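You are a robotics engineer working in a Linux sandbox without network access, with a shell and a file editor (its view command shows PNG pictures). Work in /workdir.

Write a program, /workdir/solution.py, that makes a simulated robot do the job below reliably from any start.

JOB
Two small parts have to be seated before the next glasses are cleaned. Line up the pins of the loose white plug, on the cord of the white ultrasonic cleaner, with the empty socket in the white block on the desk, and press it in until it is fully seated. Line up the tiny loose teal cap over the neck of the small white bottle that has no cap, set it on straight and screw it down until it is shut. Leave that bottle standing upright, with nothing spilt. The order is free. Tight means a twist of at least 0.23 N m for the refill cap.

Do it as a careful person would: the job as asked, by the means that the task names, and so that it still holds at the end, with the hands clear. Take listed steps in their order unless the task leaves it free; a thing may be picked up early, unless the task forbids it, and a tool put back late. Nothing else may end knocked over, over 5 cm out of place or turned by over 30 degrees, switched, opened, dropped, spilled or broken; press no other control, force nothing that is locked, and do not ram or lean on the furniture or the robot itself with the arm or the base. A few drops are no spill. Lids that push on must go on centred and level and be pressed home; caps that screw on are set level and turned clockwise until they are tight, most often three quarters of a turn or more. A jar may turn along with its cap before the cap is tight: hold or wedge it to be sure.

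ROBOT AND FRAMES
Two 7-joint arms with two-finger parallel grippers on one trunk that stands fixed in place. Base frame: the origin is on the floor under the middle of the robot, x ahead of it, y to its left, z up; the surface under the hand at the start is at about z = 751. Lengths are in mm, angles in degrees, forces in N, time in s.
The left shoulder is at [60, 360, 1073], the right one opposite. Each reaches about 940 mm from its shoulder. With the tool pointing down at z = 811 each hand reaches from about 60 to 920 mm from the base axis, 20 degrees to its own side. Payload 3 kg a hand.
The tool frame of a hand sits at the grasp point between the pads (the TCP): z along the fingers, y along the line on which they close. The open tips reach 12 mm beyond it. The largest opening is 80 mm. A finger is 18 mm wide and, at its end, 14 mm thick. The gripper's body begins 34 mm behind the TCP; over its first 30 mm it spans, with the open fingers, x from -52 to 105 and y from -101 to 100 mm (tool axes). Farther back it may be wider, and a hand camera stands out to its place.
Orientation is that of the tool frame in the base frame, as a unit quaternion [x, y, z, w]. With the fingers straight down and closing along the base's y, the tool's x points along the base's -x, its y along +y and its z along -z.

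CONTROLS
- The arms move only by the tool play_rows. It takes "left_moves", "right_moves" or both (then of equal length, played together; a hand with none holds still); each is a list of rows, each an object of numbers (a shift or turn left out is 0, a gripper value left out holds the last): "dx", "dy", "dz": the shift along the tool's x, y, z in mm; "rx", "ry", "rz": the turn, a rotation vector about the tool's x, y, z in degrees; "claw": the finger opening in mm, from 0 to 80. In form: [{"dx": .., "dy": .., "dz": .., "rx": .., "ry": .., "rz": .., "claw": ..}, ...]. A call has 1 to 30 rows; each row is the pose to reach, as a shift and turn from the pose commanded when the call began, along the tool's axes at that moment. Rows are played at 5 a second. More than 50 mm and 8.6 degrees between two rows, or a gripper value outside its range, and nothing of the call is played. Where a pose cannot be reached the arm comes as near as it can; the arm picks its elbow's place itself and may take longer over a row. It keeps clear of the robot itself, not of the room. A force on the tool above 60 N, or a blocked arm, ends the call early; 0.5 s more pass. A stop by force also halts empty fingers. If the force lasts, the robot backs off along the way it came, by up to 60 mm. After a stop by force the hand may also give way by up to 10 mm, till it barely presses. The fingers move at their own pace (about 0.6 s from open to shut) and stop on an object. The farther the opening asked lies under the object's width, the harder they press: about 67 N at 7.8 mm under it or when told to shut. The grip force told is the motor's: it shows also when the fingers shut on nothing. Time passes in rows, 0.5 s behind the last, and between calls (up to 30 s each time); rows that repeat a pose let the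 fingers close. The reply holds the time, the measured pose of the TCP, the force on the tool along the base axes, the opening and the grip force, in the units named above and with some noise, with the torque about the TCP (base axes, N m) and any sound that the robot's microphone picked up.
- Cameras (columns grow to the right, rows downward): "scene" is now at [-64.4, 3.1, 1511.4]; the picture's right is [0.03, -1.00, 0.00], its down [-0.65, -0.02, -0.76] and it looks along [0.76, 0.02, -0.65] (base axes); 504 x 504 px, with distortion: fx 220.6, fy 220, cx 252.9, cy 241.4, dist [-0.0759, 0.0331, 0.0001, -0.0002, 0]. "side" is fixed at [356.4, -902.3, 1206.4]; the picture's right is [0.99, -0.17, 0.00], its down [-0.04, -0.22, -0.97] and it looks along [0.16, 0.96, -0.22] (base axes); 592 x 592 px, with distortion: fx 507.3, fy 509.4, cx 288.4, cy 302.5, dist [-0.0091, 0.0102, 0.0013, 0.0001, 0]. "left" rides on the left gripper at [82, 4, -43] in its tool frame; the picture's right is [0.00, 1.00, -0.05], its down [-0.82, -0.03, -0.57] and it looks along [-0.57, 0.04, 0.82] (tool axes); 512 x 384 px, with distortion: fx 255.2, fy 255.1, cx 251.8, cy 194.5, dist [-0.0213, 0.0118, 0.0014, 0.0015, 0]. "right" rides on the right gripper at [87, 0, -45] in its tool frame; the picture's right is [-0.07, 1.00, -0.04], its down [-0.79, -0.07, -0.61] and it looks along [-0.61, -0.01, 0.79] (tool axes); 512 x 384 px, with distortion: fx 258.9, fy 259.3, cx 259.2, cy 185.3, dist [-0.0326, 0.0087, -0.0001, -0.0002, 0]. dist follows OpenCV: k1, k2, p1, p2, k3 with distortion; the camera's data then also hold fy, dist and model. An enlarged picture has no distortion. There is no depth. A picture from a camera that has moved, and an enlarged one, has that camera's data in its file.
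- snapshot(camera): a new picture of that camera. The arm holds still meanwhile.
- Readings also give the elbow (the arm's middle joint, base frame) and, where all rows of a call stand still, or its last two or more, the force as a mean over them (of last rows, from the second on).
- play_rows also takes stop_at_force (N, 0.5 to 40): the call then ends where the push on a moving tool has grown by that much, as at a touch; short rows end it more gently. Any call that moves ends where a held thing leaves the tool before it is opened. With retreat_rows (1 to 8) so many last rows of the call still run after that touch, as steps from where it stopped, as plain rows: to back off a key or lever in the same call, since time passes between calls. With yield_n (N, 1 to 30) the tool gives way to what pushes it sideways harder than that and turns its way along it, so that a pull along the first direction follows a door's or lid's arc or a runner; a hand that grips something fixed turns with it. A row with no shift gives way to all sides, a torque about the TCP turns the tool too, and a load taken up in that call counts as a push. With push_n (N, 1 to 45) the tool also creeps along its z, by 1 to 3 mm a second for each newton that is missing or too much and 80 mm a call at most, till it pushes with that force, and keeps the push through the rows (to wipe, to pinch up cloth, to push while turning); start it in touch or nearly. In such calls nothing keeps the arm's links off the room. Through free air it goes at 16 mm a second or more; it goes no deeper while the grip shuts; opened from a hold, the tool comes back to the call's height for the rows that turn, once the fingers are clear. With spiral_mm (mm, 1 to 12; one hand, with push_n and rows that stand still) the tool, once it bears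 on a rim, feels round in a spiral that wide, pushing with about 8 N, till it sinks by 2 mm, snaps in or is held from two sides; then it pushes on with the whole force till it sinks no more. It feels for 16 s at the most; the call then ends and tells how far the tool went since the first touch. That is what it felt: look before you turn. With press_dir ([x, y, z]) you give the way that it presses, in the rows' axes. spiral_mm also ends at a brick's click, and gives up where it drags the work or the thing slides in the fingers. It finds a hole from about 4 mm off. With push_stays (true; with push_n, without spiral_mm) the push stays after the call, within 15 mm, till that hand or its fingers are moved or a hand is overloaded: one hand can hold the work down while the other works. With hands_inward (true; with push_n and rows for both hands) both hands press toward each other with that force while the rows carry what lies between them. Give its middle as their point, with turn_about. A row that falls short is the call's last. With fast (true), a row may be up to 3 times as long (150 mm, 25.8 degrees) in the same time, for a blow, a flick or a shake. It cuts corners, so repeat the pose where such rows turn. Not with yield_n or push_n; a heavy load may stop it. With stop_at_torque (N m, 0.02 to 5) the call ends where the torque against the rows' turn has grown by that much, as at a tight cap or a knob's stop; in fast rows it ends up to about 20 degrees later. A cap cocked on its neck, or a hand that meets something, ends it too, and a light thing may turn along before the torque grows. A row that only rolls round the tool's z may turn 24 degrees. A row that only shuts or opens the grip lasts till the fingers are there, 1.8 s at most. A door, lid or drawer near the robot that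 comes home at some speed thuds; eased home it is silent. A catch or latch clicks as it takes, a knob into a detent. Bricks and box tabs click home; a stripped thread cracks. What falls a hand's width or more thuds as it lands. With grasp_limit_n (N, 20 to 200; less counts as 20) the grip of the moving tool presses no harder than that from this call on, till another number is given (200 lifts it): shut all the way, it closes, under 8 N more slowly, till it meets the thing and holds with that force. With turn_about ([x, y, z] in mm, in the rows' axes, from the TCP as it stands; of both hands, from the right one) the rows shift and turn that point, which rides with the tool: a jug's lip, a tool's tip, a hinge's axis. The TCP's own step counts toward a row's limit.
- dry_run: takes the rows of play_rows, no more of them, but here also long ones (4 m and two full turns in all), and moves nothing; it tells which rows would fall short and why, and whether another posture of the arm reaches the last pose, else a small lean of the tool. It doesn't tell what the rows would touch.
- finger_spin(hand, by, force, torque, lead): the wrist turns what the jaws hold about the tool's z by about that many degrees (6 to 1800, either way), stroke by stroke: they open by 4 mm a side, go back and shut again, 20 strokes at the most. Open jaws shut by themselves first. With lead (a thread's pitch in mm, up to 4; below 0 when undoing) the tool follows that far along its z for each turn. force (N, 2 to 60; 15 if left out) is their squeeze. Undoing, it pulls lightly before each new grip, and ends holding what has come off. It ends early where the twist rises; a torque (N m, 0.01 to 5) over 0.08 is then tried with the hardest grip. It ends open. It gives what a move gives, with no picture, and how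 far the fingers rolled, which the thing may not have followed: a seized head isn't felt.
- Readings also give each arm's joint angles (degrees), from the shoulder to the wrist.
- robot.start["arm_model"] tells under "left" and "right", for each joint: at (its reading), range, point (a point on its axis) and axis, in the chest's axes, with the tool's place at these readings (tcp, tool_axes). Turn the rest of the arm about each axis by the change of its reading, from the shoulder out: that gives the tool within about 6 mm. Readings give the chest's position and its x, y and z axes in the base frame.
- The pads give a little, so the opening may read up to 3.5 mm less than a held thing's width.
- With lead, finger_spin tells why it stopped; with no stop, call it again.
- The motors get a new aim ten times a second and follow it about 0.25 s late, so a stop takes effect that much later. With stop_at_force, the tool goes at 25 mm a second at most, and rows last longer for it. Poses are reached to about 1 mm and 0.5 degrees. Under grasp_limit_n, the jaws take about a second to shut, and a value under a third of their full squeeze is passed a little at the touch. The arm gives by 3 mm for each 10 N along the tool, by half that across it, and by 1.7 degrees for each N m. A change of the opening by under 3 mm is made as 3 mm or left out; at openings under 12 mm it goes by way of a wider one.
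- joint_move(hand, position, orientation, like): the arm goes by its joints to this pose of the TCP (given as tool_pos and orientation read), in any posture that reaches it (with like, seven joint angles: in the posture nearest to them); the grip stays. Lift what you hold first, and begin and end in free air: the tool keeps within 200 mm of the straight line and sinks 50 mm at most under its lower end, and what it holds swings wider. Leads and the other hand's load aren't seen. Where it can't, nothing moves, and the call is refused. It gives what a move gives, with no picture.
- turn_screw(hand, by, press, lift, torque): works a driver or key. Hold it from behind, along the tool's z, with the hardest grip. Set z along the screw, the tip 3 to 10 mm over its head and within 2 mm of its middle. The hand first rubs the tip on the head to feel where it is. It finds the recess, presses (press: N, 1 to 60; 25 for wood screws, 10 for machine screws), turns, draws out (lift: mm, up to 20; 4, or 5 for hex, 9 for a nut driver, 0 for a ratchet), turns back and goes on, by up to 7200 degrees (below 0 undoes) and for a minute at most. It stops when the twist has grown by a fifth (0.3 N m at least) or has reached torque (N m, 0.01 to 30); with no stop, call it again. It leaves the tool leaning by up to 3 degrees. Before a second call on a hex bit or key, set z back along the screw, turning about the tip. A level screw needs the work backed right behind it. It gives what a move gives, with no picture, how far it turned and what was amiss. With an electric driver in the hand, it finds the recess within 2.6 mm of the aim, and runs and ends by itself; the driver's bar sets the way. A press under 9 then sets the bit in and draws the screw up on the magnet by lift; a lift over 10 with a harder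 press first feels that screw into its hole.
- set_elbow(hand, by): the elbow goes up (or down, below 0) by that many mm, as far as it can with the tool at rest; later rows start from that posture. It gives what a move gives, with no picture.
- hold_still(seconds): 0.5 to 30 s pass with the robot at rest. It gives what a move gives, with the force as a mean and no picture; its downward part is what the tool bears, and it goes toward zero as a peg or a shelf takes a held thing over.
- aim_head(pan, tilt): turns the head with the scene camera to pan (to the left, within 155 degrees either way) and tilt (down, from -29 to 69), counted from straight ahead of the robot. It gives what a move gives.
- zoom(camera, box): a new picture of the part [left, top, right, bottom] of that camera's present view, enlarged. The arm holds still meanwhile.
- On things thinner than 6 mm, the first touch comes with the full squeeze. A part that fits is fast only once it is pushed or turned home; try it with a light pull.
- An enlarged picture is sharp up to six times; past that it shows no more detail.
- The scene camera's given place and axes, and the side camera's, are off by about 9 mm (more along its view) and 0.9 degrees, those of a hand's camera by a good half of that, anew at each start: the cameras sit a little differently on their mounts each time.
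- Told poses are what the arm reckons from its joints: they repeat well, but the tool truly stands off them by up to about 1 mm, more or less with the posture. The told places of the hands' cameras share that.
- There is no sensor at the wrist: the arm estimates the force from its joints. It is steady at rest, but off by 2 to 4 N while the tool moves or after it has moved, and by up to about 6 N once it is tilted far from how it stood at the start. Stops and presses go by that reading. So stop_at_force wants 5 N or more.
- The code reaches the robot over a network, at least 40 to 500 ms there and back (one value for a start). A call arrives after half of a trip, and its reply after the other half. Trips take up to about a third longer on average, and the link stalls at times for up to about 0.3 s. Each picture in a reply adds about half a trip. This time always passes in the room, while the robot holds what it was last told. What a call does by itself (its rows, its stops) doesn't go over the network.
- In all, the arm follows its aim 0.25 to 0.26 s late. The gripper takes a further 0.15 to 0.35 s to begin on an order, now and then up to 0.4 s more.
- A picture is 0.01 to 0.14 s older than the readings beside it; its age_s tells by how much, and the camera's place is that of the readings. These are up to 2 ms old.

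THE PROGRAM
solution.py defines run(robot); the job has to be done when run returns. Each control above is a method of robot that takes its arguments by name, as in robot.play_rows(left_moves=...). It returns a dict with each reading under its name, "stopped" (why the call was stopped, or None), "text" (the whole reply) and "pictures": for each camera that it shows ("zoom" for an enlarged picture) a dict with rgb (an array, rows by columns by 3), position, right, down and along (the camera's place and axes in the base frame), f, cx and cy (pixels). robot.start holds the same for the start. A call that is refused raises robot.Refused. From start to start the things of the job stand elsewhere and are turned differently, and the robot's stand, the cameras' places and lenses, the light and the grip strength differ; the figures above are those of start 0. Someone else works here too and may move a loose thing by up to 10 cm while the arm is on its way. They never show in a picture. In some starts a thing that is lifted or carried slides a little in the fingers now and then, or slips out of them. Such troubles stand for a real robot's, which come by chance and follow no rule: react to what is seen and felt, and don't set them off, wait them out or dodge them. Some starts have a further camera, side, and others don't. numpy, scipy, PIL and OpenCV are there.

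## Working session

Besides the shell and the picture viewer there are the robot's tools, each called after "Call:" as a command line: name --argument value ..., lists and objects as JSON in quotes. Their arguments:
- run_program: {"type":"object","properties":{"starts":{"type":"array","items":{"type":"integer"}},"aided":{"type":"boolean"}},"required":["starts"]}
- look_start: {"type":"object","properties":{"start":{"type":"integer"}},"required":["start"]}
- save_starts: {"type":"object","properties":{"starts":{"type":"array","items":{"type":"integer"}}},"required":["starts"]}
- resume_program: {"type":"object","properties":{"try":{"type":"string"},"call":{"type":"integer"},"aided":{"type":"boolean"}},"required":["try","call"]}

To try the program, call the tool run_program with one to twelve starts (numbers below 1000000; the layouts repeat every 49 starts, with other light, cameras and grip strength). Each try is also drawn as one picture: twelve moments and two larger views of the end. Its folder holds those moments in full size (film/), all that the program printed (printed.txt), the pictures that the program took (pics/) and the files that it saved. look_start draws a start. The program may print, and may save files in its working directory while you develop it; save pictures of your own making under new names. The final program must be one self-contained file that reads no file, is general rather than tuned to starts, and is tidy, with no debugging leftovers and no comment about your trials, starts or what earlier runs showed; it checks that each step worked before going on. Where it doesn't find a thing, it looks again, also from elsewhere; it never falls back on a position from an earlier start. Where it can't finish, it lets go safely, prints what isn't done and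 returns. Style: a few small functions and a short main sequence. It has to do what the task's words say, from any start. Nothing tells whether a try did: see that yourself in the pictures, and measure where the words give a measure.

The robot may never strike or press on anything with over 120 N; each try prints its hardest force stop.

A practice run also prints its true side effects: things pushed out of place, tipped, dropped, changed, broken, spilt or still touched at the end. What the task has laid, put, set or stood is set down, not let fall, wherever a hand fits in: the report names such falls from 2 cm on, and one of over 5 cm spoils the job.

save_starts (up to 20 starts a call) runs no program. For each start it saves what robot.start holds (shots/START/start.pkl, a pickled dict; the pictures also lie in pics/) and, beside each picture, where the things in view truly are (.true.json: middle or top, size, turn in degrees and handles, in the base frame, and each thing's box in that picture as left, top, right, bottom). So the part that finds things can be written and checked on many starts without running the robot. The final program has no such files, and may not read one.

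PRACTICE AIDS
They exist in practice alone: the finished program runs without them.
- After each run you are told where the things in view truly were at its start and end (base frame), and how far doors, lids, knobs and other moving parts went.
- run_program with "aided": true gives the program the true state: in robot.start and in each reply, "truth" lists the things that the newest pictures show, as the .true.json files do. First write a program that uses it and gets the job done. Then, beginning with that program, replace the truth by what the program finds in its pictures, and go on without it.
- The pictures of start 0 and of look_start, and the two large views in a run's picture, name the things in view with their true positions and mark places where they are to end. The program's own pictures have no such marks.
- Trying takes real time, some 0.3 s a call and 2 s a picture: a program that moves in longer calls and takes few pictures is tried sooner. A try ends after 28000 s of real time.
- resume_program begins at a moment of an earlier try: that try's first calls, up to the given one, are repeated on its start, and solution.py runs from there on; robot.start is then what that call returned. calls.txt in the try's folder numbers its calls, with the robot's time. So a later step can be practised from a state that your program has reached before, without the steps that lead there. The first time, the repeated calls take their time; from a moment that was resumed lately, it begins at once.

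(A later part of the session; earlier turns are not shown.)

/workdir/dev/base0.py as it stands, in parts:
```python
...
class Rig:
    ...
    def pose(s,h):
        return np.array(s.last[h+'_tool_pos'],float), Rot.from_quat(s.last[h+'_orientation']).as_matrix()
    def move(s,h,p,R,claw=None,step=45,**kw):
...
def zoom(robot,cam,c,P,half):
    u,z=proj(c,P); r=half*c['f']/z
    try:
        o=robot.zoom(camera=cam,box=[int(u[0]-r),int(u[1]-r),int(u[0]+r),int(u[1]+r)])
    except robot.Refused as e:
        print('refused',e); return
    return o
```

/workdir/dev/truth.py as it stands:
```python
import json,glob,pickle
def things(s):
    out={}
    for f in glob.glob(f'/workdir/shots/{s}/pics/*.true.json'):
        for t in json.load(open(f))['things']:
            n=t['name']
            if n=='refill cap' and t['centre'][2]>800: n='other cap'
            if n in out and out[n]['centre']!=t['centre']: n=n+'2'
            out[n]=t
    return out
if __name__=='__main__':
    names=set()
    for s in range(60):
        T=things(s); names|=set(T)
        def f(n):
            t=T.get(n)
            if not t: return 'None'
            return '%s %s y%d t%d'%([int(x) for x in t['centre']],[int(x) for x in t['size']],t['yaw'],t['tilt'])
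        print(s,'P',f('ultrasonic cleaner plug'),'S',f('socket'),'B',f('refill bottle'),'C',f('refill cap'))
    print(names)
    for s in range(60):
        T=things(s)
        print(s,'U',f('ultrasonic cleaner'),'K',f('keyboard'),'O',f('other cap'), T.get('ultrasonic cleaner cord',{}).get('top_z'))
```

View /tmp/a.png

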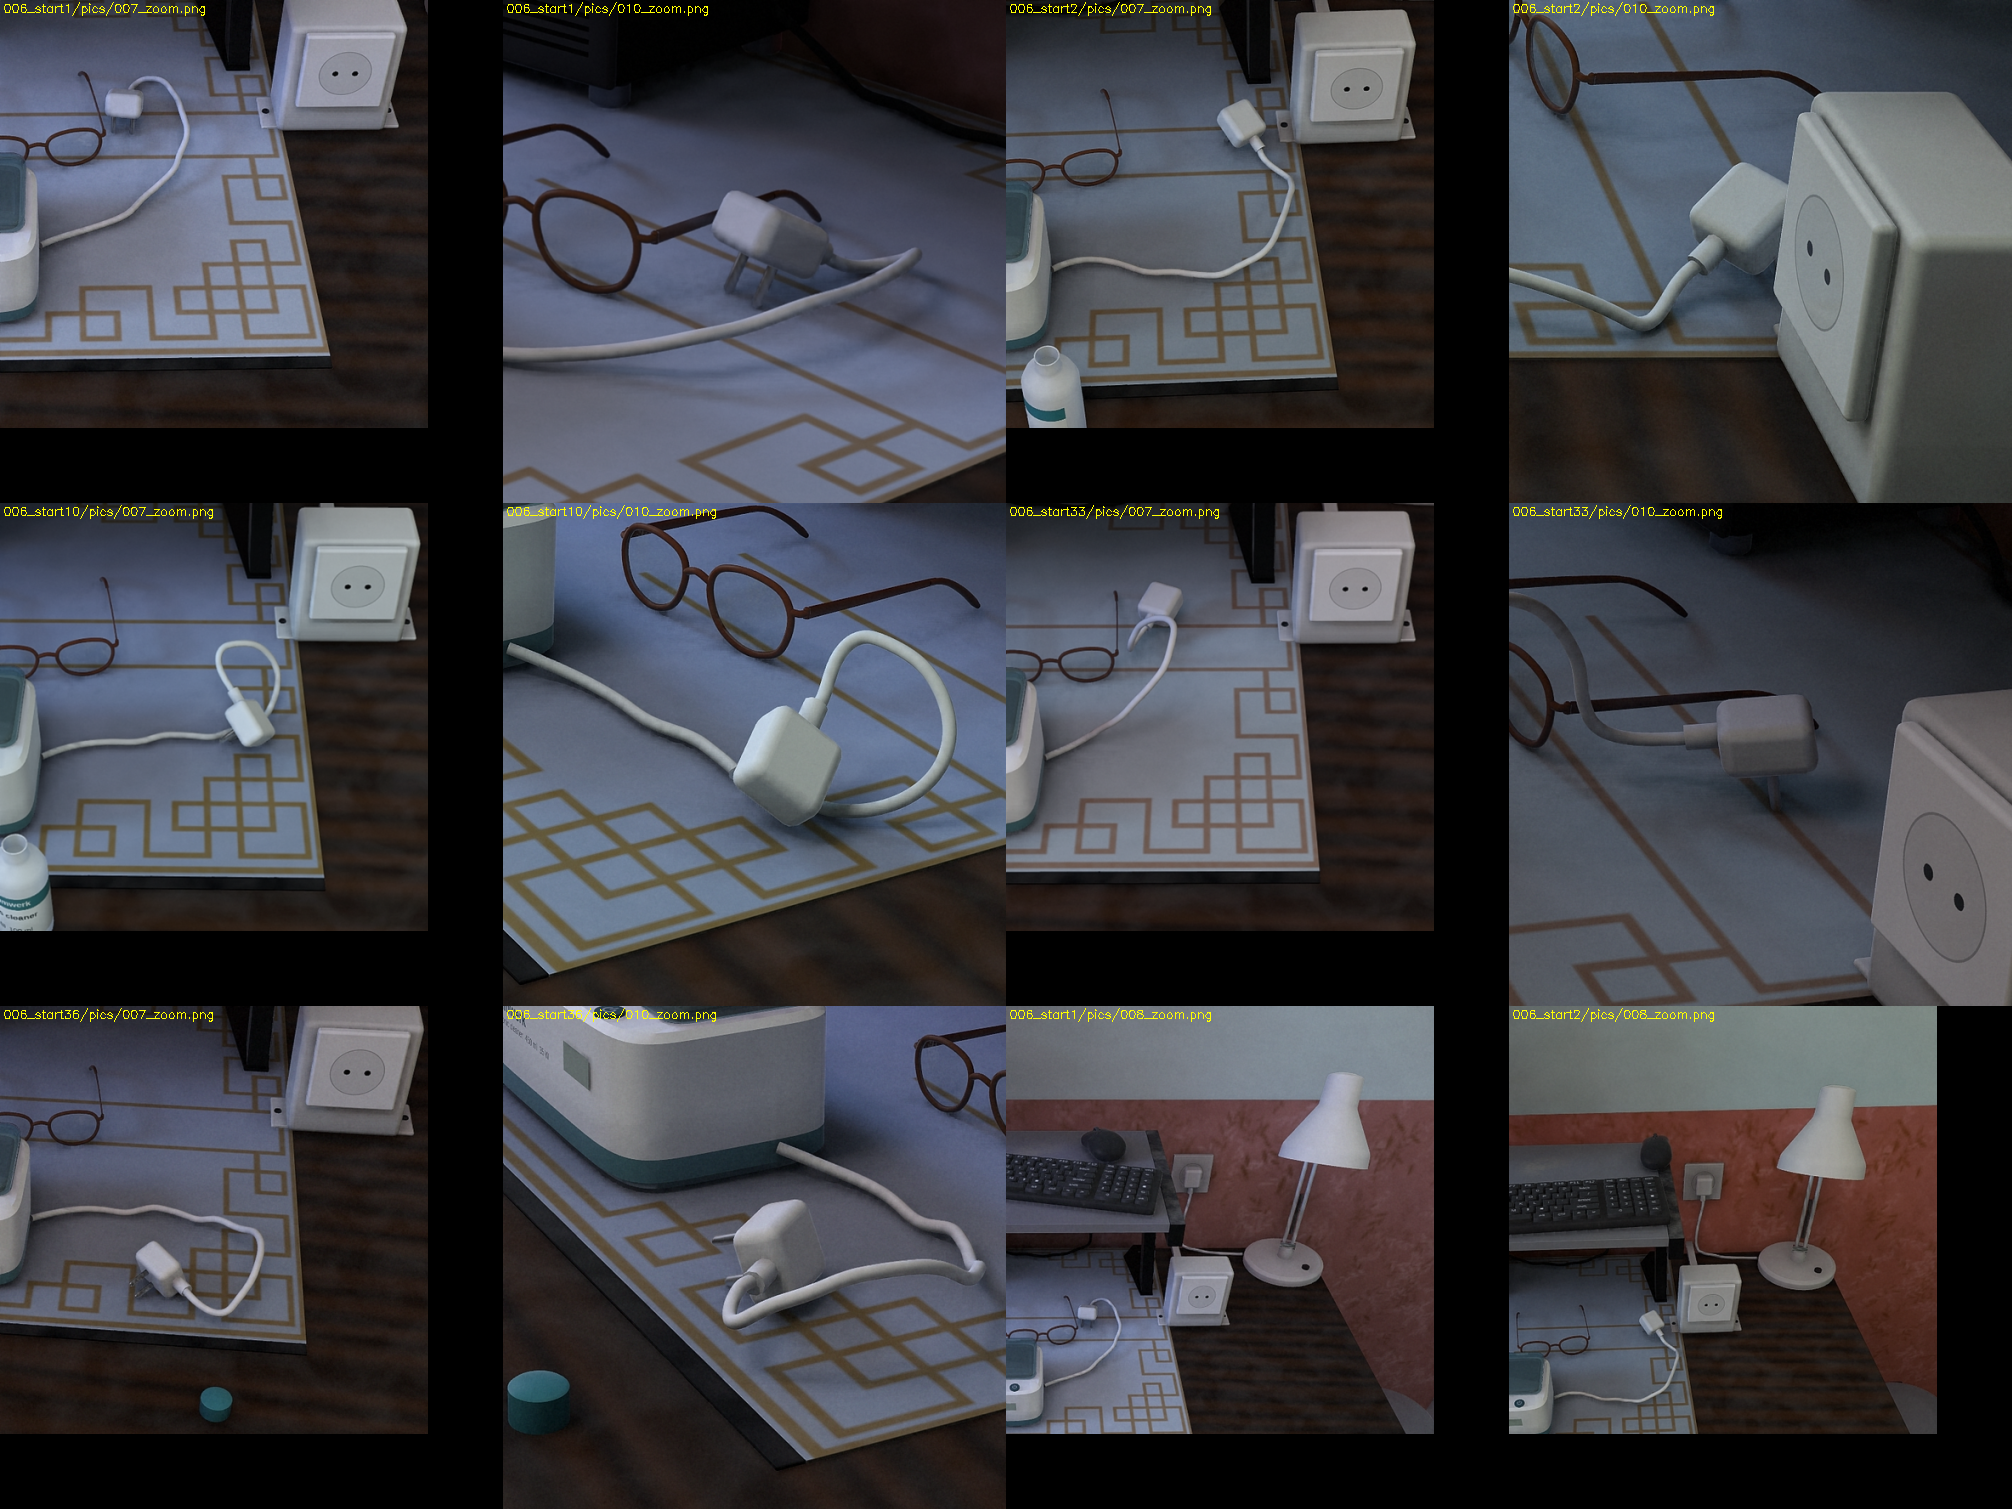

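View /tmp/b.png

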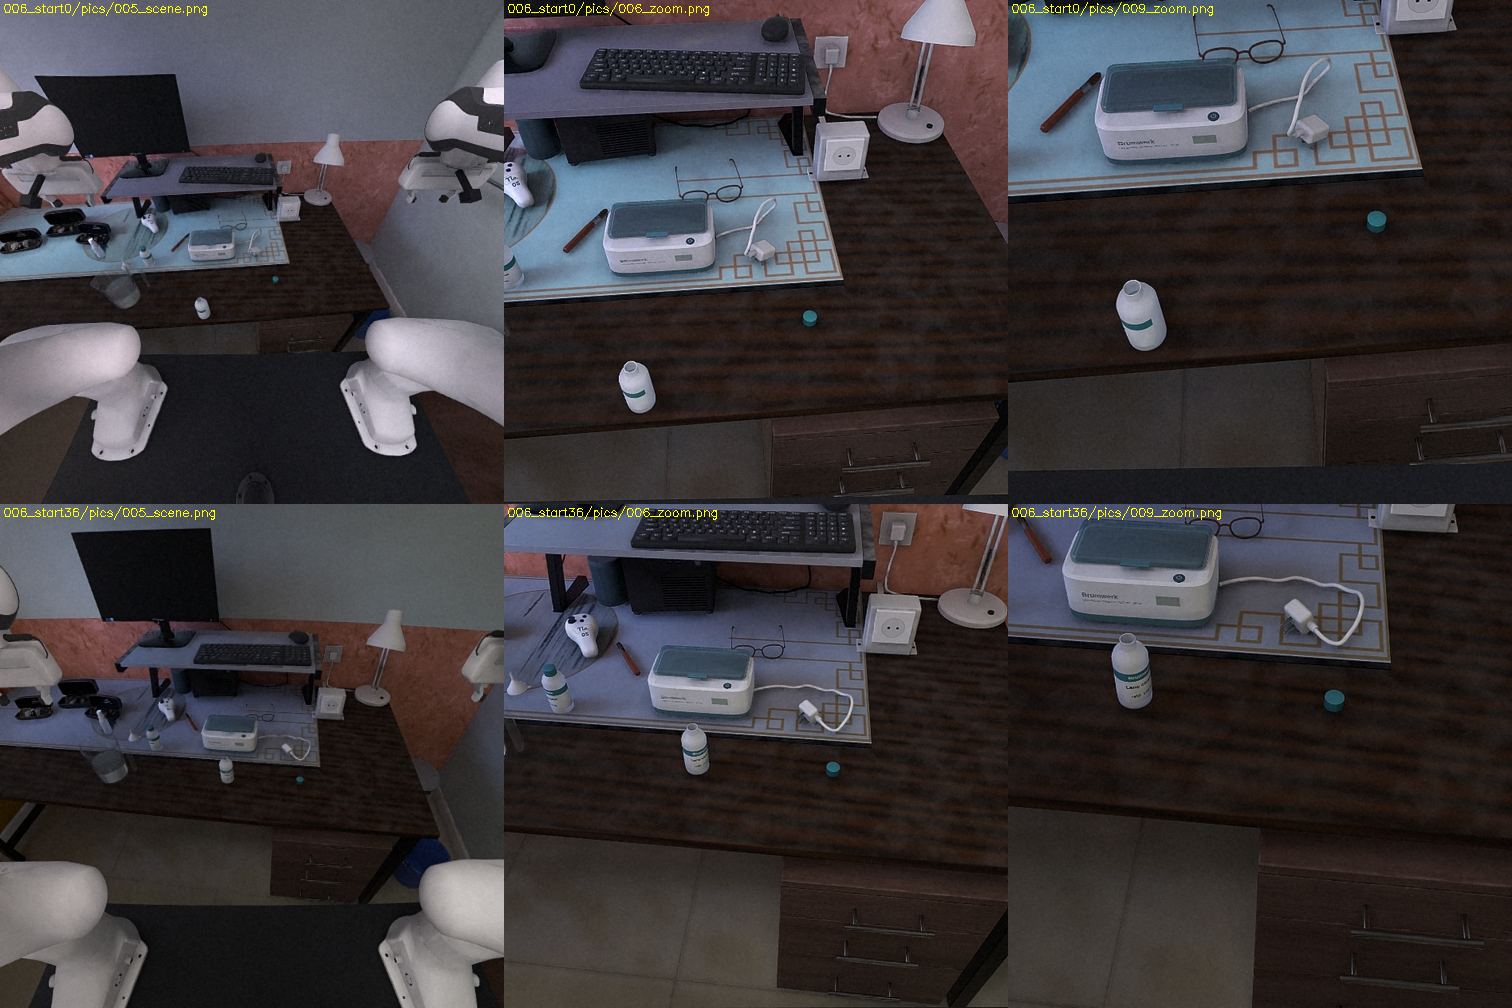

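```bash
cd /workdir && cat > dev/layout.py <<'E'
import sys; sys.path.insert(0,'dev')
from truth import *
import numpy as np, cv2, json, glob
def frame(S):
    a=np.radians(S['yaw']+90); R=np.array([[np.cos(a),-np.sin(a),0],[np.sin(a),np.cos(a),0],[0,0,1]])
    return np.array(S['centre']),R
if __name__=='__main__':
    im=np.full((1000,1300,3),255,np.uint8)
    def px(p): return (int(1000-p[1]),int(300-p[0]))
    acc={}
    for s in range(49):
        T=things(s); o,R=frame(T['socket'])
        for f in glob.glob(f'runs/006_start{s}/truth.json'):
            for l in json.load(open(f)):
                for t in l:
                    if t['name']!='refill cap': T.setdefault(t['name'],t)
        for n,t in T.items():
            p=R.T@(np.array(t['centre'])-o)
            acc.setdefault(n,[]).append(np.r_[p,t.get('yaw',0)-T['socket']['yaw']-90])
            col={'ultrasonic cleaner plug':(0,0,255),'refill bottle':(255,0,0),'refill cap':(0,160,0)}.get(n,(120,120,120))
            if 'cord' in n: continue
            cv2.circle(im,px(p),4,col,-1)
            if n in('ultrasonic cleaner plug','refill bottle'): cv2.putText(im,str(s),px(p),0,0.4,col,1)
            if n=='ultrasonic cleaner plug':
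                a=np.radians(t['yaw']-T['socket']['yaw']-90-90)
                cv2.line(im,px(p),px(p+25*np.array([np.cos(a),np.sin(a),0])),col,1)
        cv2.circle(im,px(R.T@(np.array([300,0,0])-o)),2,(0,0,0),-1)
    for n,a in acc.items():
        a=np.array(a); print(n,len(a),a.min(0).round(),a.max(0).round())
        cv2.putText(im,n,px(a.mean(0)+[15,0,0]),0,0.4,(0,0,0),1)
    cv2.imwrite('/tmp/a.png',im)
E
python3 dev/layout.py; grep -o '{"name": "desk lamp[^}]*}' runs/006_*/truth.json | sort -u | cut -c1-250
```

```text
ultrasonic cleaner plug 49 [-288.   66.  -63. -168.] [ 31. 238. -56. 182.]Traceback (most recent call last):
  File "/workdir/dev/layout.py", line 30, in <module>
    cv2.putText(im,n,px(a.mean(0)+[15,0,0]),0,0.4,(0,0,0),1)
                        ~~~~~~~~~^~~~~~~~~
ValueError: operands could not be broadcast together with shapes (4,) (3,) 
```

View /tmp/a.png

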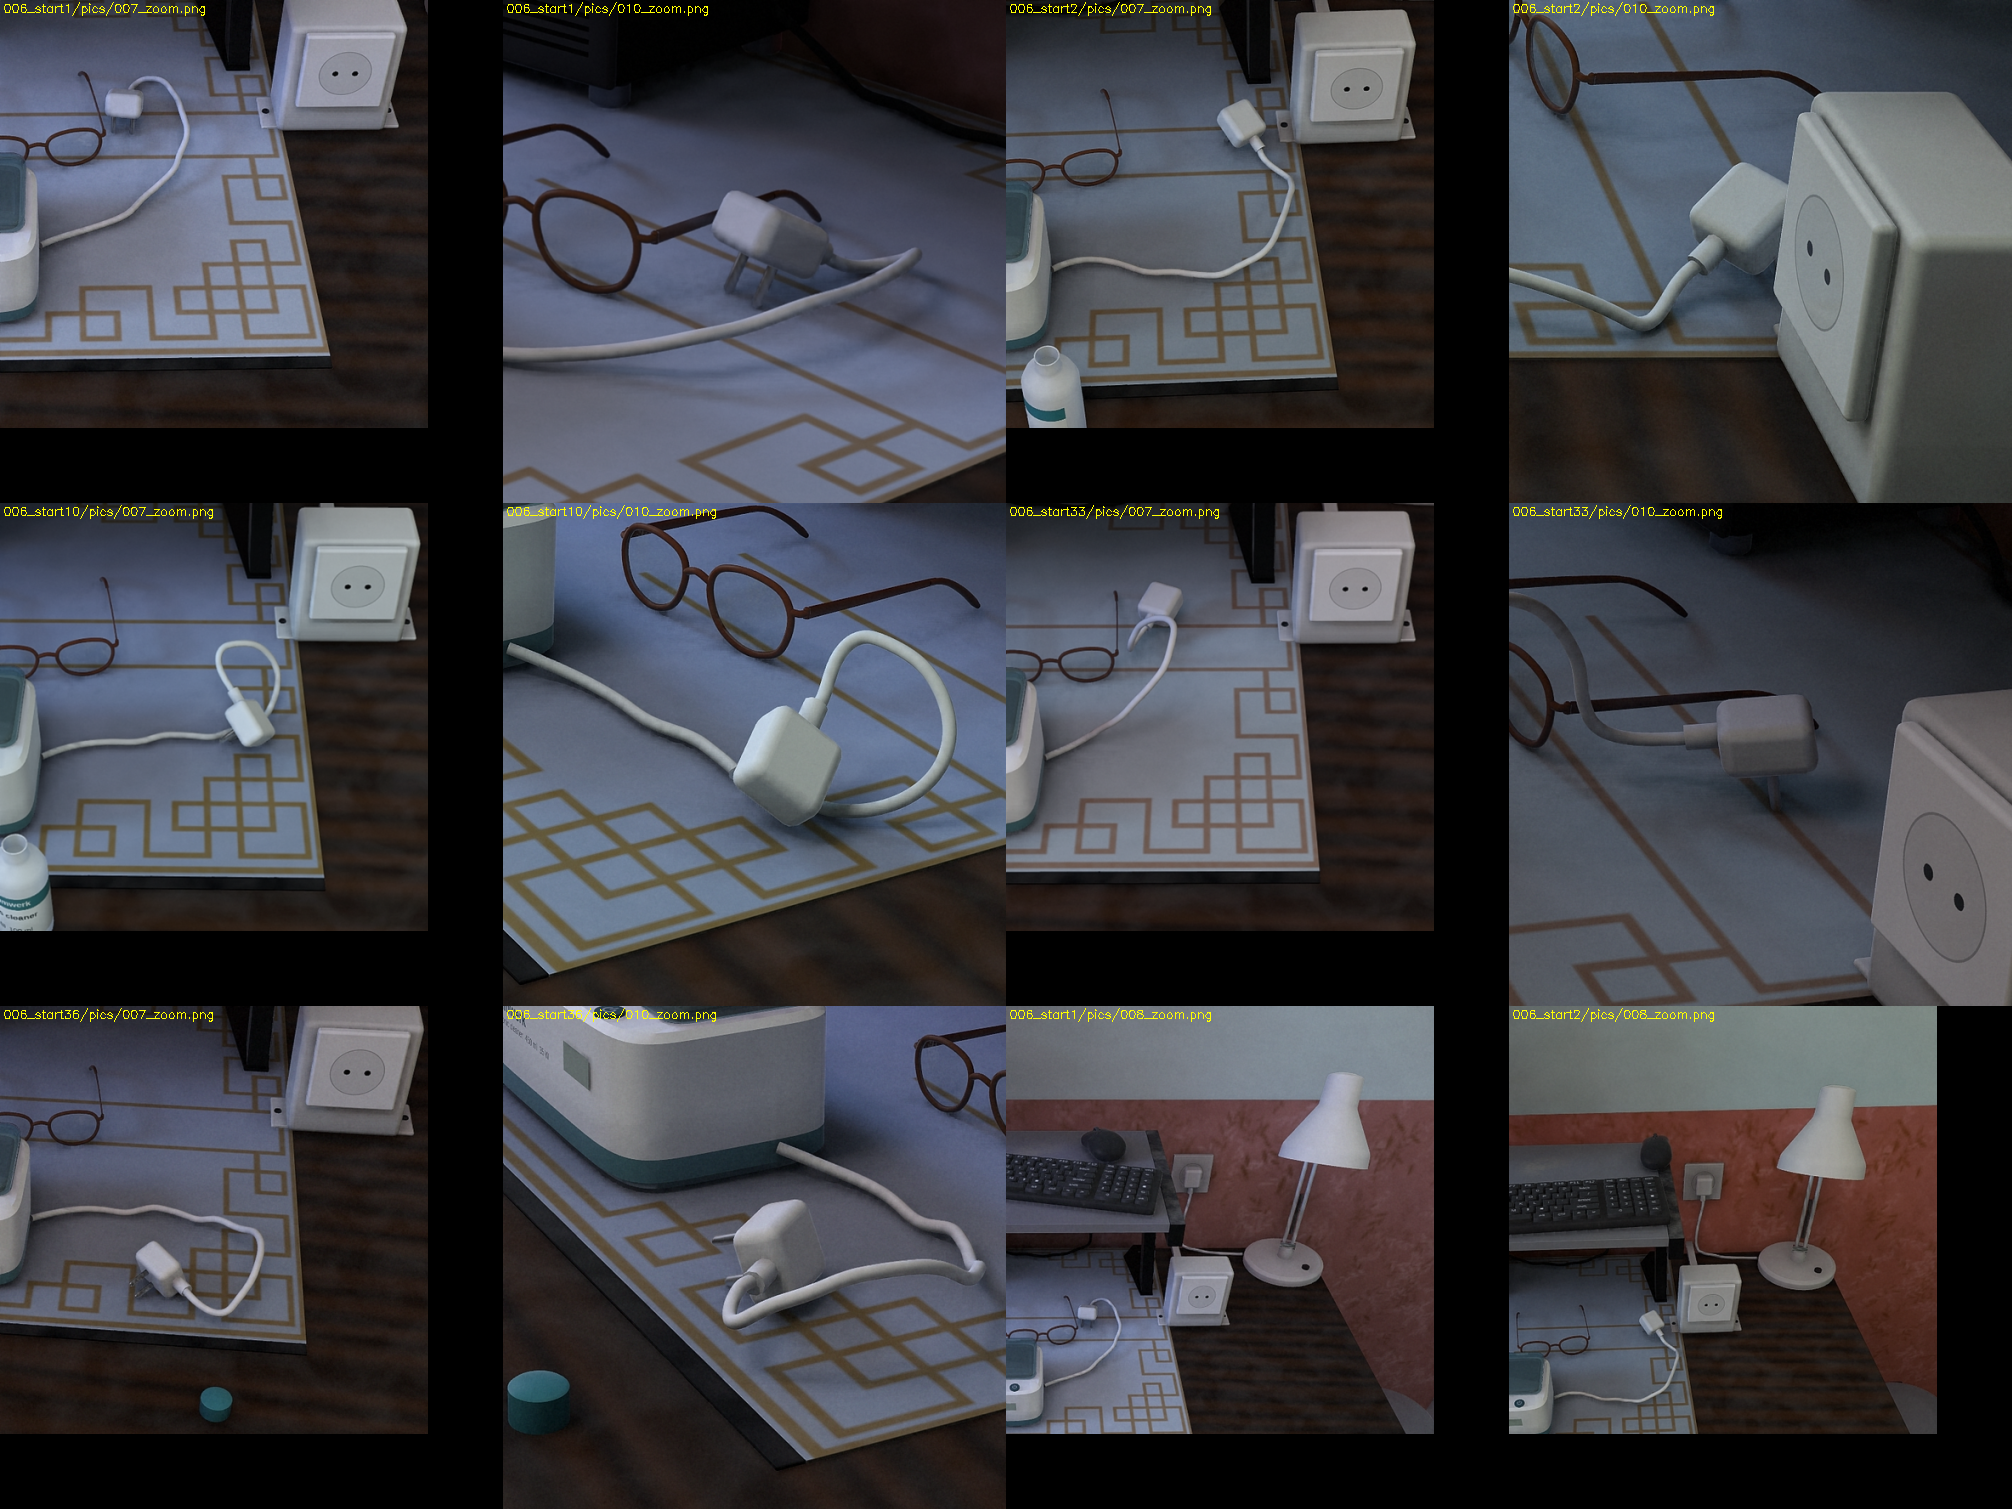

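```bash
cd /workdir && sed -i 's/a.mean(0)+\[15,0,0\]/a.mean(0)[:3]+[15,0,0]/' dev/layout.py && rm /tmp/a.png && python3 dev/layout.py; grep -o '{"name": "desk lamp[^}]*}' runs/006_*/truth.json | sort -u | cut -c1-250
```

```text
ultrasonic cleaner plug 49 [-288.   66.  -63. -168.] [ 31. 238. -56. 182.]
socket 49 [  0.   0.   0. -90.] [  0.   0.   0. -90.]
refill bottle 49 [-527.   26.  -29. -181.] [-330.  487.  -28.  176.]
cleaner lid 49 [-190.  393.   13.   -7.] [-183.  397.   14.    7.]
keyboard 43 [ -10.  294.  208. -104.] [ 41. 362. 210. -83.]
cleaner start button 49 [-251.  332.    3.   -7.] [-245.  337.    4.    7.]
other cap 34 [-269.  683.   20. -146.] [-234.  709.   21.  -36.]
ultrasonic cleaner 46 [-201.  393.  -38.  -90.] [-194.  397.  -37.  -90.]
ultrasonic cleaner cord 22 [-222.  136.  -72.   -4.] [-94. 234. -13.   7.]
refill cap 33 [-395.   99.  -73. -149.] [-369.  132.  -72.  -32.]
measuring jug 13 [-435.  721.   -8. -149.] [-368.  820.   -7.  -34.]
empty refill bottle 22 [-266.  683.  -27. -146.] [-234.  709.  -26.  -36.]
monitor screen 6 [104. 716. 427.  -3.] [111. 717. 428.   6.]
reading glasses 17 [-58. 295. -58. -87.] [-47. 296. -55. -82.]
computer mouse 7 [ 155.  130.  214. -134.] [186. 177. 216. -94.]
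lens brush 16 [-191.  554.  -73.  -70.] [-83. 641. -72.  27.]
reading glasses right temple 4 [ 22. 369. -58.  -3.] [ 29. 375. -56.   4.]
reading glasses left temple 2 [ 43. 243. -58.   2.] [ 44. 247. -57.   4.]
computer power button 5 [121. 456.  66.  -3.] [124. 458.  67.   4.]
desk lamp 1 [ 120. -195.  148. -110.] [ 120. -195.  148. -110.]
monitor power button 2 [ 95. 500. 295.  -3.] [ 98. 500. 295.   2.]
thumb stick 1 [ -4. 663. -26.  -2.] [ -4. 663. -26.  -2.]
funnel 1 [-160.  753.  -52. -100.] [-160.  753.  -52. -100.]
```

View /tmp/a.png

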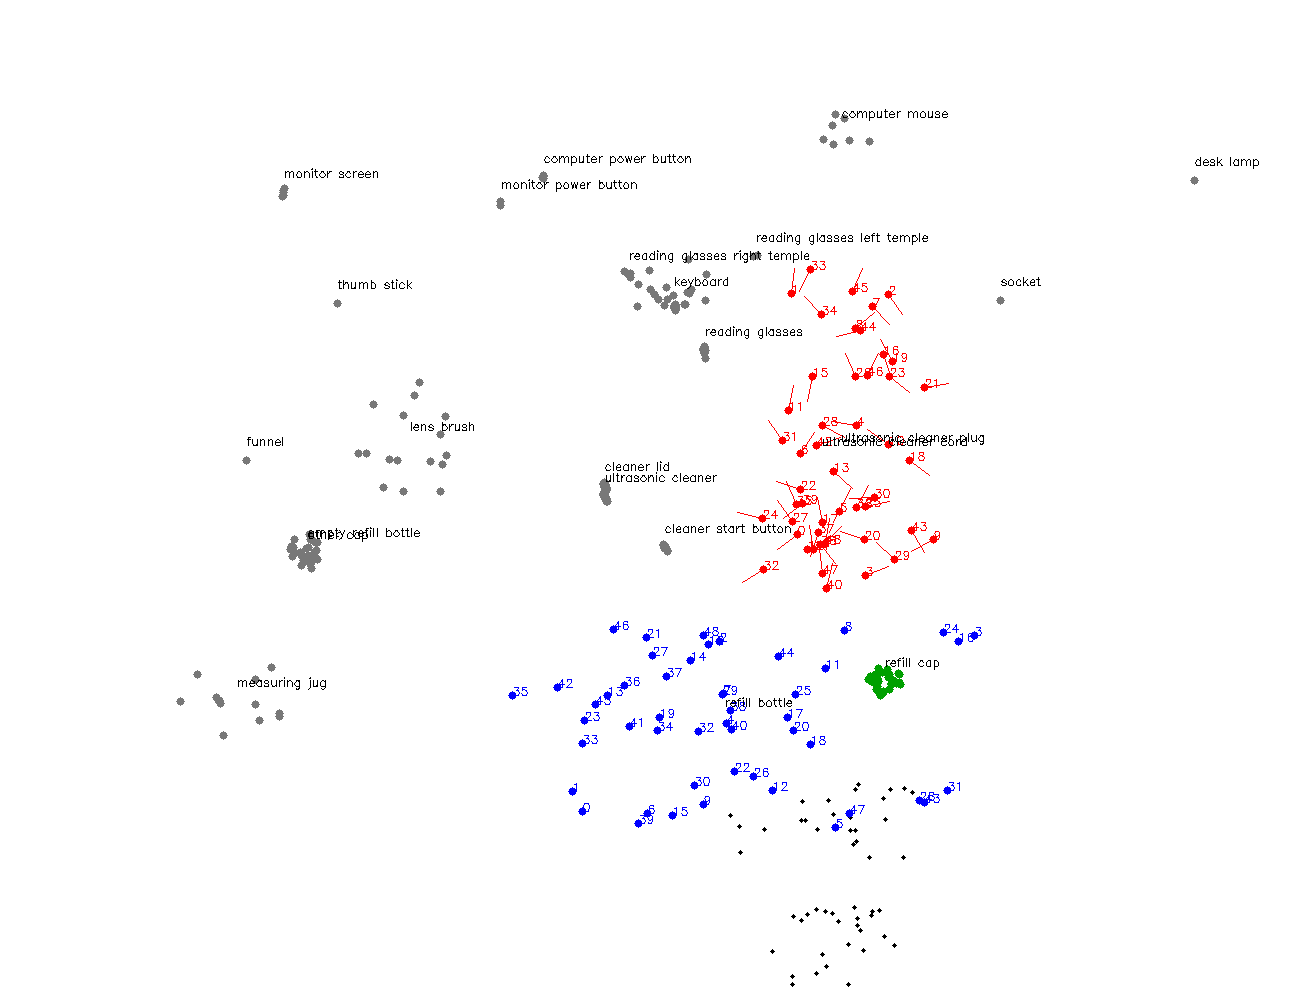

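```bash
cd /workdir && cp dev/base0.py solution.py && cat >> solution.py <<'E'
def tr(o):
    T={}
    for t in o['truth']:
        if t['name']=='refill cap' and t['centre'][1]>400: continue
        T[t['name']]=t
    return T
def show(tag,o):
    T=tr(o)
    f=lambda n:(T[n]['centre'],T[n]['yaw'],T[n]['tilt']) if n in T else None
    extra=[l for l in o['text'].split('\n') if not l.startswith(('left_','right_','chest','head','time','right joints'))]
    print(tag,o['time'],o['right_tool_pos'],'F',o['right_wrist_force'],'T',o['right_ft_torque'],'gap',o['right_finger_gap'],o['right_grasp_force'],'q7',o['right_joint angles'][6],'cap',f('refill cap'),'bot',f('refill bottle'),o['stopped'],extra)
def run(robot):
    g=Rig(robot); T=tr(robot.start)
    B=np.array(T['refill bottle']['centre']); C=np.array(T['refill cap']['centre'])
    D=np.diag([-1.,1,-1])
    g.move('left',[400,480,1200],D)
    g.move('right',C+[0,0,80],D,claw=50)
    show('down',g.move('right',C+[0,0,8],D,step=20))
    show('grip',robot.play_rows(right_moves=[{'claw':0}],grasp_limit_n=30))
    show('up',g.move('right',C+[0,0,160],D))
    R=Rot.from_euler('z',130,degrees=True).as_matrix()@D
    show('over',g.move('right',B+[0,0,110],R))
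    show('over',g.move('right',B+[0,0,52+15+5],R,step=15))
    robot.snapshot(camera='right')
    show('touch',robot.play_rows(right_moves=[{'dz':1.0*i} for i in range(1,25)],stop_at_force=5))
    show('push',robot.play_rows(right_moves=[{}]*5,push_n=8))
    robot.snapshot(camera='right')
    for k in range(4):
        for j in range(8):
            o=robot.play_rows(right_moves=[{'rz':5*i} for i in range(1,6)],push_n=10 if k<1 else 35,stop_at_torque=0.4)
            show('turn',o)
        show('still',robot.hold_still(seconds=1))
        show('open',robot.play_rows(right_moves=[{'claw':40}]*5+[{'rz':-20*i} for i in range(1,11)],push_n=1) if False else robot.play_rows(right_moves=[{'claw':40}]))
        show('back',robot.play_rows(right_moves=[{'rz':-20*i} for i in range(1,11)]))
        show('grip',robot.play_rows(right_moves=[{'claw':0}],grasp_limit_n=60))
        robot.snapshot(camera='right')
    robot.play_rows(right_moves=[{'claw':50}])
    show('up',robot.play_rows(right_moves=[{'dz':-20},{'dz':-40}]))
    robot.snapshot(camera='right')
E
```

```text
(no output)
```

Call:
run_program --starts '[0]' --aided true

```text
start 0: the program ran to its end; ended at 101 s after 66 calls; force stops 2, the hardest at 60 N; side effects: spilled 26 ml or g; refill was pushed out of place; refill was dropped, not set down; something was spilt; picture: runs/007_start0/film.png
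truly, at the start (base frame, mm): ultrasonic cleaner plug middle [597.0, -12.0, 773.0], turned -139.0 degrees; socket middle [845.0, -198.0, 831.0], turned -86.0 degrees; refill bottle middle [306.0, 183.0, 803.0], turned 168.0 degrees; cleaner lid middle [633.0, 183.0, 845.0], turned to -0.0 degrees (shut 0.0, open 98.0); keyboard middle [834.0, 110.0, 1041.0], turned -95.0 degrees; cleaner start button middle [576.0, 119.0, 835.0], slid to -0.0 (shut 0.0, open 2.0); refill cap middle [555.0, 468.0, 852.0], turned -111.0 degrees; ultrasonic cleaner middle [622.0, 183.0, 794.0], turned -86.0 degrees; ultrasonic cleaner cord middle [656.0, 1.0, 804.0]; refill cap middle [455.0, -96.0, 759.0], turned -89.0 degrees
truly, at the end (base frame, mm): ultrasonic cleaner plug middle [597.0, -12.0, 773.0], turned -139.0 degrees; socket middle [845.0, -198.0, 831.0], turned -86.0 degrees; refill bottle middle [239.0, 307.0, 55.0], turned -103.0 degrees; cleaner start button middle [576.0, 119.0, 835.0], slid to -0.0 (shut 0.0, open 2.0); measuring jug middle [382.0, 492.0, 824.0], turned -65.0 degrees; ultrasonic cleaner middle [622.0, 183.0, 794.0], turned -86.0 degrees; cleaner lid middle [633.0, 183.0, 845.0], turned to -0.0 degrees (shut 0.0, open 98.0); empty refill bottle middle [555.0, 468.0, 805.0], turned -111.0 degrees; refill cap middle [555.0, 468.0, 852.0], turned -111.0 degrees; ultrasonic cleaner cord middle [656.0, 1.0, 804.0]; lens brush middle [687.0, 353.0, 759.0], turned -26.0 degrees; funnel middle [538.0, 571.0, 778.0], turned -81.0 degrees
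truly, parts that move: cleaner lid turns from 0 (shut) to 98 (open) degrees: -0 at the start, -0 to -0 on the way, -0 at the end; cleaner start button slides from 0 (shut) to 2 (open) mm: -0 at the start, -0 to -0 on the way, -0 at the end; top pedestal drawer slides from 0 (shut) to 455 (open) mm: 0 at the start, 0 to 0 on the way, 0 at the end; reading glasses left temple turns from 84 (shut) to 0 (open) degrees: 0 at the start, 0 to 0 on the way, 0 at the end; middle pedestal drawer slides from 0 (shut) to 455 (open) mm: 0 at the start, 0 to 0 on the way, 0 at the end
, 55.0], -103.0, 0) None ['right hand out of reach, approached as far as the arm can: row 1 (row 1: joint 7 at its end (1 is at the shoulder); short by 0.0 mm and 5.0 degrees)', 'stops so far: 1, the hardest at 60 N']
turn 90.0 [302.5, 199.2, 764.1] F [7.9, -3.8, 31.5] T [-0.21, 0.25, 0.17] gap 0.0 22.3 q7 118.9 cap None bot ([239.0, 307.0, 55.0], -103.0, 0) None ['right hand out of reach, approached as far as the arm can: row 1 (row 1: joint 7 at its end (1 is at the shoulder); short by 0.0 mm and 5.0 degrees)', 'stops so far: 1, the hardest at 60 N']
turn 90.8 [302.5, 199.2, 764.1] F [7.6, -3.8, 31.8] T [-0.21, 0.24, 0.18] gap 0.0 22.4 q7 118.9 cap None bot ([239.0, 307.0, 55.0], -103.0, 0) None ['right hand out of reach, approached as far as the arm can: row 1 (row 1: joint 7 at its end (1 is at the shoulder); short by 0.0 mm and 5.0 degrees)', 'stops so far: 1, the hardest at 60 N']
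turn 91.6 [302.5, 199.2, 764.1] F [7.7, -3.7, 31.7] T [-0.2, 0.24, 0.17] gap 0.0 22.0 q7 118.9 cap None bot ([239.0, 307.0, 55.0], -103.0, 0) None ['right hand out of reach, approached as far as the arm can: row 1 (row 1: joint 7 at its end (1 is at the shoulder); short by 0.0 mm and 5.0 degrees)', 'stops so far: 1, the hardest at 60 N']
still 93.2 [302.5, 199.2, 764.1] F [7.8, -3.7, 31.8] T [-0.21, 0.26, 0.15] gap 0.0 21.9 q7 118.9 cap None bot ([239.0, 307.0, 55.0], -103.0, 0) None ['stops so far: 1, the hardest at 60 N']
open 95.0 [302.2, 199.2, 764.1] F [1.4, -0.3, -0.3] T [-0.04, 0.16, 0.13] gap 40.0 0.0 q7 118.9 cap None bot ([239.0, 307.0, 55.0], -103.0, 0) None ['stops so far: 1, the hardest at 60 N']
back 96.9 [291.3, 202.4, 764.0] F [-0.1, -2.7, 1.0] T [0.19, -0.07, 0.15] gap 39.8 0.1 q7 16.9 cap None bot ([239.0, 307.0, 55.0], -103.0, 0) stopped in row 7 (right hand): the force on the tool passed its limit at 60 N (the readings are from after the stop); the commanded pose is now the measured one ['stops so far: 2, the hardest at 60 N', 'stopped in row 7 (right hand): the force on the tool passed its limit at 60 N (the readings are from after the stop); the commanded pose is now the measured one']
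grip 98.8 [290.0, 203.7, 763.9] F [-1.1, 0.0, -0.6] T [0.15, -0.11, 0.13] gap 0.0 35.2 q7 17.0 cap None bot ([239.0, 307.0, 55.0], -103.0, 0) None ['stops so far: 2, the hardest at 60 N']
up 101.1 [290.4, 203.4, 804.1] F [-0.5, 0.0, 0.6] T [0.16, -0.09, 0.0] gap 49.8 0.0 q7 17.4 cap None bot ([239.0, 307.0, 55.0], -103.0, 0) None ['stops so far: 2, the hardest at 60 N']
```

```bash
cd /workdir && head -32 runs/007_start0/printed.txt | cut -c1-420
```

```text
down 5.7 [454.8, -95.7, 767.2] F [1.2, 1.2, 0.2] T [-0.01, 0.11, 0.01] gap 49.9 0.1 q7 43.8 cap ([455.0, -96.0, 759.0], -89.0, 0) bot ([306.0, 183.0, 803.0], 168.0, 0) None []
grip 7.9 [454.8, -95.8, 767.1] F [1.3, 1.2, 0.1] T [-0.02, 0.12, 0.01] gap 24.8 25.4 q7 43.8 cap ([455.0, -96.0, 759.0], -89.0, 0) bot ([306.0, 183.0, 803.0], 168.0, 0) None []
up 9.2 [454.6, -95.9, 918.8] F [0.4, -1.7, -0.8] T [0.29, 0.05, 0.04] gap 24.8 25.0 q7 34.5 cap ([455.0, -96.0, 910.0], -89.0, 0) bot ([306.0, 183.0, 803.0], 168.0, 0) None []
over 13.3 [305.9, 183.5, 913.1] F [-0.7, -0.3, -1.1] T [0.07, -0.14, 0.21] gap 24.8 25.1 q7 -51.3 cap ([305.0, 184.0, 905.0], 41.0, 0) bot ([306.0, 183.0, 803.0], 168.0, 0) None []
over 14.5 [305.9, 183.8, 874.8] F [0.1, 0.1, -0.7] T [-0.01, 0.06, 0.25] gap 24.8 24.9 q7 -48.9 cap ([305.0, 184.0, 867.0], 41.0, 0) bot ([306.0, 183.0, 803.0], 168.0, 0) None []
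touch 16.7 [306.2, 183.7, 871.2] F [0.4, 0.2, -0.2] T [0.01, 0.1, 0.12] gap 24.8 25.0 q7 -48.7 cap ([306.0, 184.0, 863.0], 41.0, 0) bot ([306.0, 183.0, 803.0], 168.0, 0) stopped in row 8 (right hand): the force on the tool changed by as much as was asked; the commanded pose now lies on the row's line, as far along as the tool got ["stopped in row 8 (right hand): the force on the tool changed by as much as was asked; 
push 18.2 [306.5, 184.2, 871.2] F [1.3, 1.1, 8.1] T [-0.16, 0.1, 0.09] gap 24.8 25.5 q7 -48.6 cap ([306.0, 184.0, 863.0], 41.0, 0) bot ([307.0, 183.0, 803.0], 168.0, 0) None []
turn 19.9 [306.5, 183.9, 871.2] F [-0.7, -2.5, 10.5] T [0.02, 0.03, 0.13] gap 24.8 25.3 q7 -25.9 cap ([307.0, 184.0, 863.0], 16.0, 0) bot ([305.0, 185.0, 803.0], 161.0, 0) None []
turn 21.5 [306.2, 184.2, 871.1] F [0.6, -0.4, 8.1] T [0.01, 0.11, 0.12] gap 24.8 25.1 q7 -3.2 cap ([306.0, 184.0, 863.0], -9.0, 0) bot ([303.0, 186.0, 803.0], 154.0, 0) None []
turn 23.1 [306.4, 184.8, 870.9] F [-1.1, -2.0, 11.2] T [0.1, 0.0, -0.08] gap 24.8 25.4 q7 19.6 cap ([306.0, 185.0, 863.0], -34.0, 0) bot ([302.0, 189.0, 803.0], 147.0, 0) None []
turn 25.0 [306.4, 184.4, 870.9] F [1.0, -0.6, 11.4] T [0.1, 0.24, -0.03] gap 24.8 24.9 q7 42.7 cap ([307.0, 185.0, 863.0], -59.0, 0) bot ([302.0, 192.0, 803.0], 141.0, 0) None []
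turn 27.1 [306.3, 185.1, 870.9] F [-0.6, -0.7, 8.9] T [0.36, -0.21, 0.09] gap 24.8 25.0 q7 65.6 cap ([307.0, 185.0, 863.0], -84.0, 1) bot ([305.0, 196.0, 803.0], 130.0, 0) None []
turn 28.7 [306.4, 185.3, 870.9] F [-1.2, 0.1, 9.9] T [0.08, -0.04, 0.21] gap 24.8 25.3 q7 88.7 cap ([307.0, 185.0, 863.0], -109.0, 1) bot ([308.0, 196.0, 803.0], 122.0, 0) None []
turn 30.3 [306.6, 185.3, 871.3] F [0.8, 0.6, 10.0] T [-0.06, -0.08, 0.14] gap 24.8 25.6 q7 111.9 cap ([307.0, 186.0, 863.0], -134.0, 1) bot ([310.0, 195.0, 803.0], 114.0, 0) None []
turn 31.9 [306.5, 184.7, 871.2] F [1.4, -0.7, 12.1] T [0.02, 0.13, 0.05] gap 24.8 25.5 q7 120.2 cap ([307.0, 185.0, 863.0], -159.0, 1) bot ([313.0, 192.0, 803.0], 101.0, 0) None []
still 33.5 [306.4, 185.1, 871.2] F [0.0, -0.6, 9.8] T [0.12, 0.12, 0.02] gap 24.8 25.1 q7 119.0 cap ([307.0, 185.0, 863.0], -159.0, 1) bot ([312.0, 192.0, 803.0], 101.0, 0) None []
open 35.0 [306.3, 185.0, 871.2] F [-0.6, 0.0, -0.4] T [0.07, 0.15, -0.03] gap 39.8 0.1 q7 119.1 cap ([202.0, 98.0, 636.0], 84.0, 96) bot ([312.0, 192.0, 803.0], 101.0, 0) None []
back 37.5 [305.9, 183.7, 865.3] F [1.7, -0.9, 0.0] T [0.18, 0.2, 0.12] gap 39.8 0.0 q7 -63.7 cap None bot ([311.0, 192.0, 803.0], 101.0, 0) None ['heard: thud, thud']
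grip 39.1 [306.1, 183.7, 865.4] F [0.5, -0.7, 1.0] T [0.14, 0.13, 0.13] gap 17.8 52.6 q7 -63.6 cap None bot ([305.0, 186.0, 804.0], 102.0, 1) None []
turn 40.8 [307.4, 187.8, 864.7] F [-0.4, -0.3, 33.7] T [-0.05, 0.31, 0.16] gap 17.8 53.0 q7 -40.7 cap None bot ([307.0, 190.0, 803.0], 77.0, 0) None []
turn 43.0 [307.9, 188.7, 864.5] F [1.1, -0.8, 1.9] T [0.07, 0.08, 0.09] gap 17.8 53.3 q7 -20.9 cap None bot ([308.0, 192.0, 803.0], 56.0, 0) stopped in row 5 (right hand): the torque grew by the amount asked; the commanded pose is now the measured one ['stopped in row 5 (right hand): the torque grew by the amount asked; the commanded pose is now the measured one']
turn 44.6 [310.2, 194.8, 864.3] F [1.4, 1.5, 35.7] T [-0.01, -0.29, 0.07] gap 17.8 52.7 q7 2.5 cap None bot ([312.0, 197.0, 803.0], 31.0, 0) None []
turn 46.1 [311.1, 194.4, 864.0] F [1.7, 1.5, 32.2] T [-0.39, -0.25, 0.27] gap 17.8 53.1 q7 25.3 cap None bot ([313.0, 196.0, 803.0], 7.0, 0) None []
turn 47.7 [311.5, 193.7, 864.1] F [4.8, 0.0, 36.0] T [-0.33, -0.07, 0.3] gap 17.8 52.9 q7 48.3 cap None bot ([314.0, 195.0, 803.0], -17.0, 0) None []
turn 49.3 [310.6, 193.6, 864.0] F [-0.8, -1.8, 35.9] T [-0.16, 0.0, 0.2] gap 18.0 54.8 q7 70.7 cap None bot ([313.0, 193.0, 803.0], -42.0, 0) None []
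turn 50.9 [310.7, 193.6, 863.9] F [0.8, -0.7, 34.1] T [-0.21, 0.1, 0.29] gap 18.0 53.7 q7 93.5 cap None bot ([313.0, 192.0, 803.0], -67.0, 0) None []
turn 52.8 [310.4, 193.9, 863.8] F [2.1, 3.0, 32.9] T [-0.14, 0.23, 0.11] gap 18.0 53.4 q7 116.0 cap None bot ([312.0, 192.0, 803.0], -91.0, 0) None []
still 54.4 [310.4, 194.0, 863.7] F [3.1, 4.0, 31.4] T [-0.03, 0.09, -0.1] gap 17.8 54.0 q7 116.2 cap None bot ([312.0, 192.0, 803.0], -91.0, 0) None []
open 56.0 [310.4, 193.9, 863.6] F [-0.8, -0.5, 0.7] T [0.08, -0.07, 0.1] gap 40.0 0.1 q7 116.3 cap None bot ([312.0, 192.0, 803.0], -91.0, 0) None []
back 58.6 [307.5, 190.4, 849.7] F [-0.8, 1.2, 9.0] T [-0.26, 0.23, 0.05] gap 40.0 0.4 q7 -64.4 cap None bot ([313.0, 161.0, 803.0], -35.0, 0) None []
grip 60.4 [308.0, 189.6, 848.1] F [-0.3, -0.3, 7.3] T [0.0, 0.0, 0.09] gap 0.0 1.9 q7 -64.0 cap None bot ([326.0, 170.0, 803.0], -37.0, 0) None []
turn 62.1 [310.5, 194.5, 847.4] F [-0.2, 2.1, 33.1] T [-0.33, -0.31, 0.07] gap 0.0 1.9 q7 -41.2 cap None bot ([323.0, 170.0, 804.0], -48.0, 2) None []
```

```bash
cd /workdir && cp dev/base0.py solution.py && cat >> solution.py <<'E'
import json
def run(robot):
    g=Rig(robot); log=[]
    D=np.diag([-1.,1,-1]); sd=robot.start['pictures']['side']
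    Z=lambda a:Rot.from_euler('z',a,degrees=True).as_matrix()
    Y=lambda a:Rot.from_euler('y',a,degrees=True).as_matrix()
    def mv(h,p,R,**k):
        o=g.move(h,p,R,**k); log.append((h,np.array(p,float),R,o[h+'_joint angles'],g.pose(h),o['time'],o[h+'_elbow']))
        ex=[l for l in o['text'].split('\n') if not l.startswith(('left_','right_','chest','head','time','right joints','left joints'))]
        if ex: print(p,ex)
    mv('left',[400,480,1200],D)
    p=np.array([450,-400,1230.])
    for a,cl in ((-10,80),(80,80),(170,26),(-10+90+90-0,0)):
        if a==170 and cl==0: a=125
        mv('right',p,Z(a)@D,claw=cl)
        zoom(robot,'side',sd,p+[0,0,70],130)
        if a in(-10,80): robot.snapshot(camera='side')
    mv('right',[550,-200,1050],Z(170)@D)
    mv('right',[700,-200,900],Y(-40)@Z(180)@D)
    for k in range(3): mv('right',[700,-200,900+k*.5],Y(-40)@Z(180)@D)
    mv('right',[770,-200,840],Y(-50)@Z(180)@D)
    c=robot.snapshot(camera='right')
    robot.snapshot(camera='side')
    mv('right',[650,-200,920],Y(-50)@Z(180)@D)
    mv('right',[680,-80,920],Z(30)@Y(-50)@Z(180)@D)
    robot.snapshot(camera='side')
    mv('right',[550,-100,1000],Z(90)@D)
    mv('right',[550,-100,1000],Y(-30)@D)
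    robot.snapshot(camera='right')
    mv('right',[600,-350,1000],Z(45)@Y(-45)@D)
    robot.snapshot(camera='right')
    mv('right',[550,-150,1100],Z(-25)@Y(-45)@D)
    robot.snapshot(camera='right')
    mv('right',[596.8, -250.5, 1133.6],D)
    pickle.dump(log,open('log.pkl','wb'))
    for l in log: print(l[1],l[3],l[5])
E
```

```text
(no output)
```

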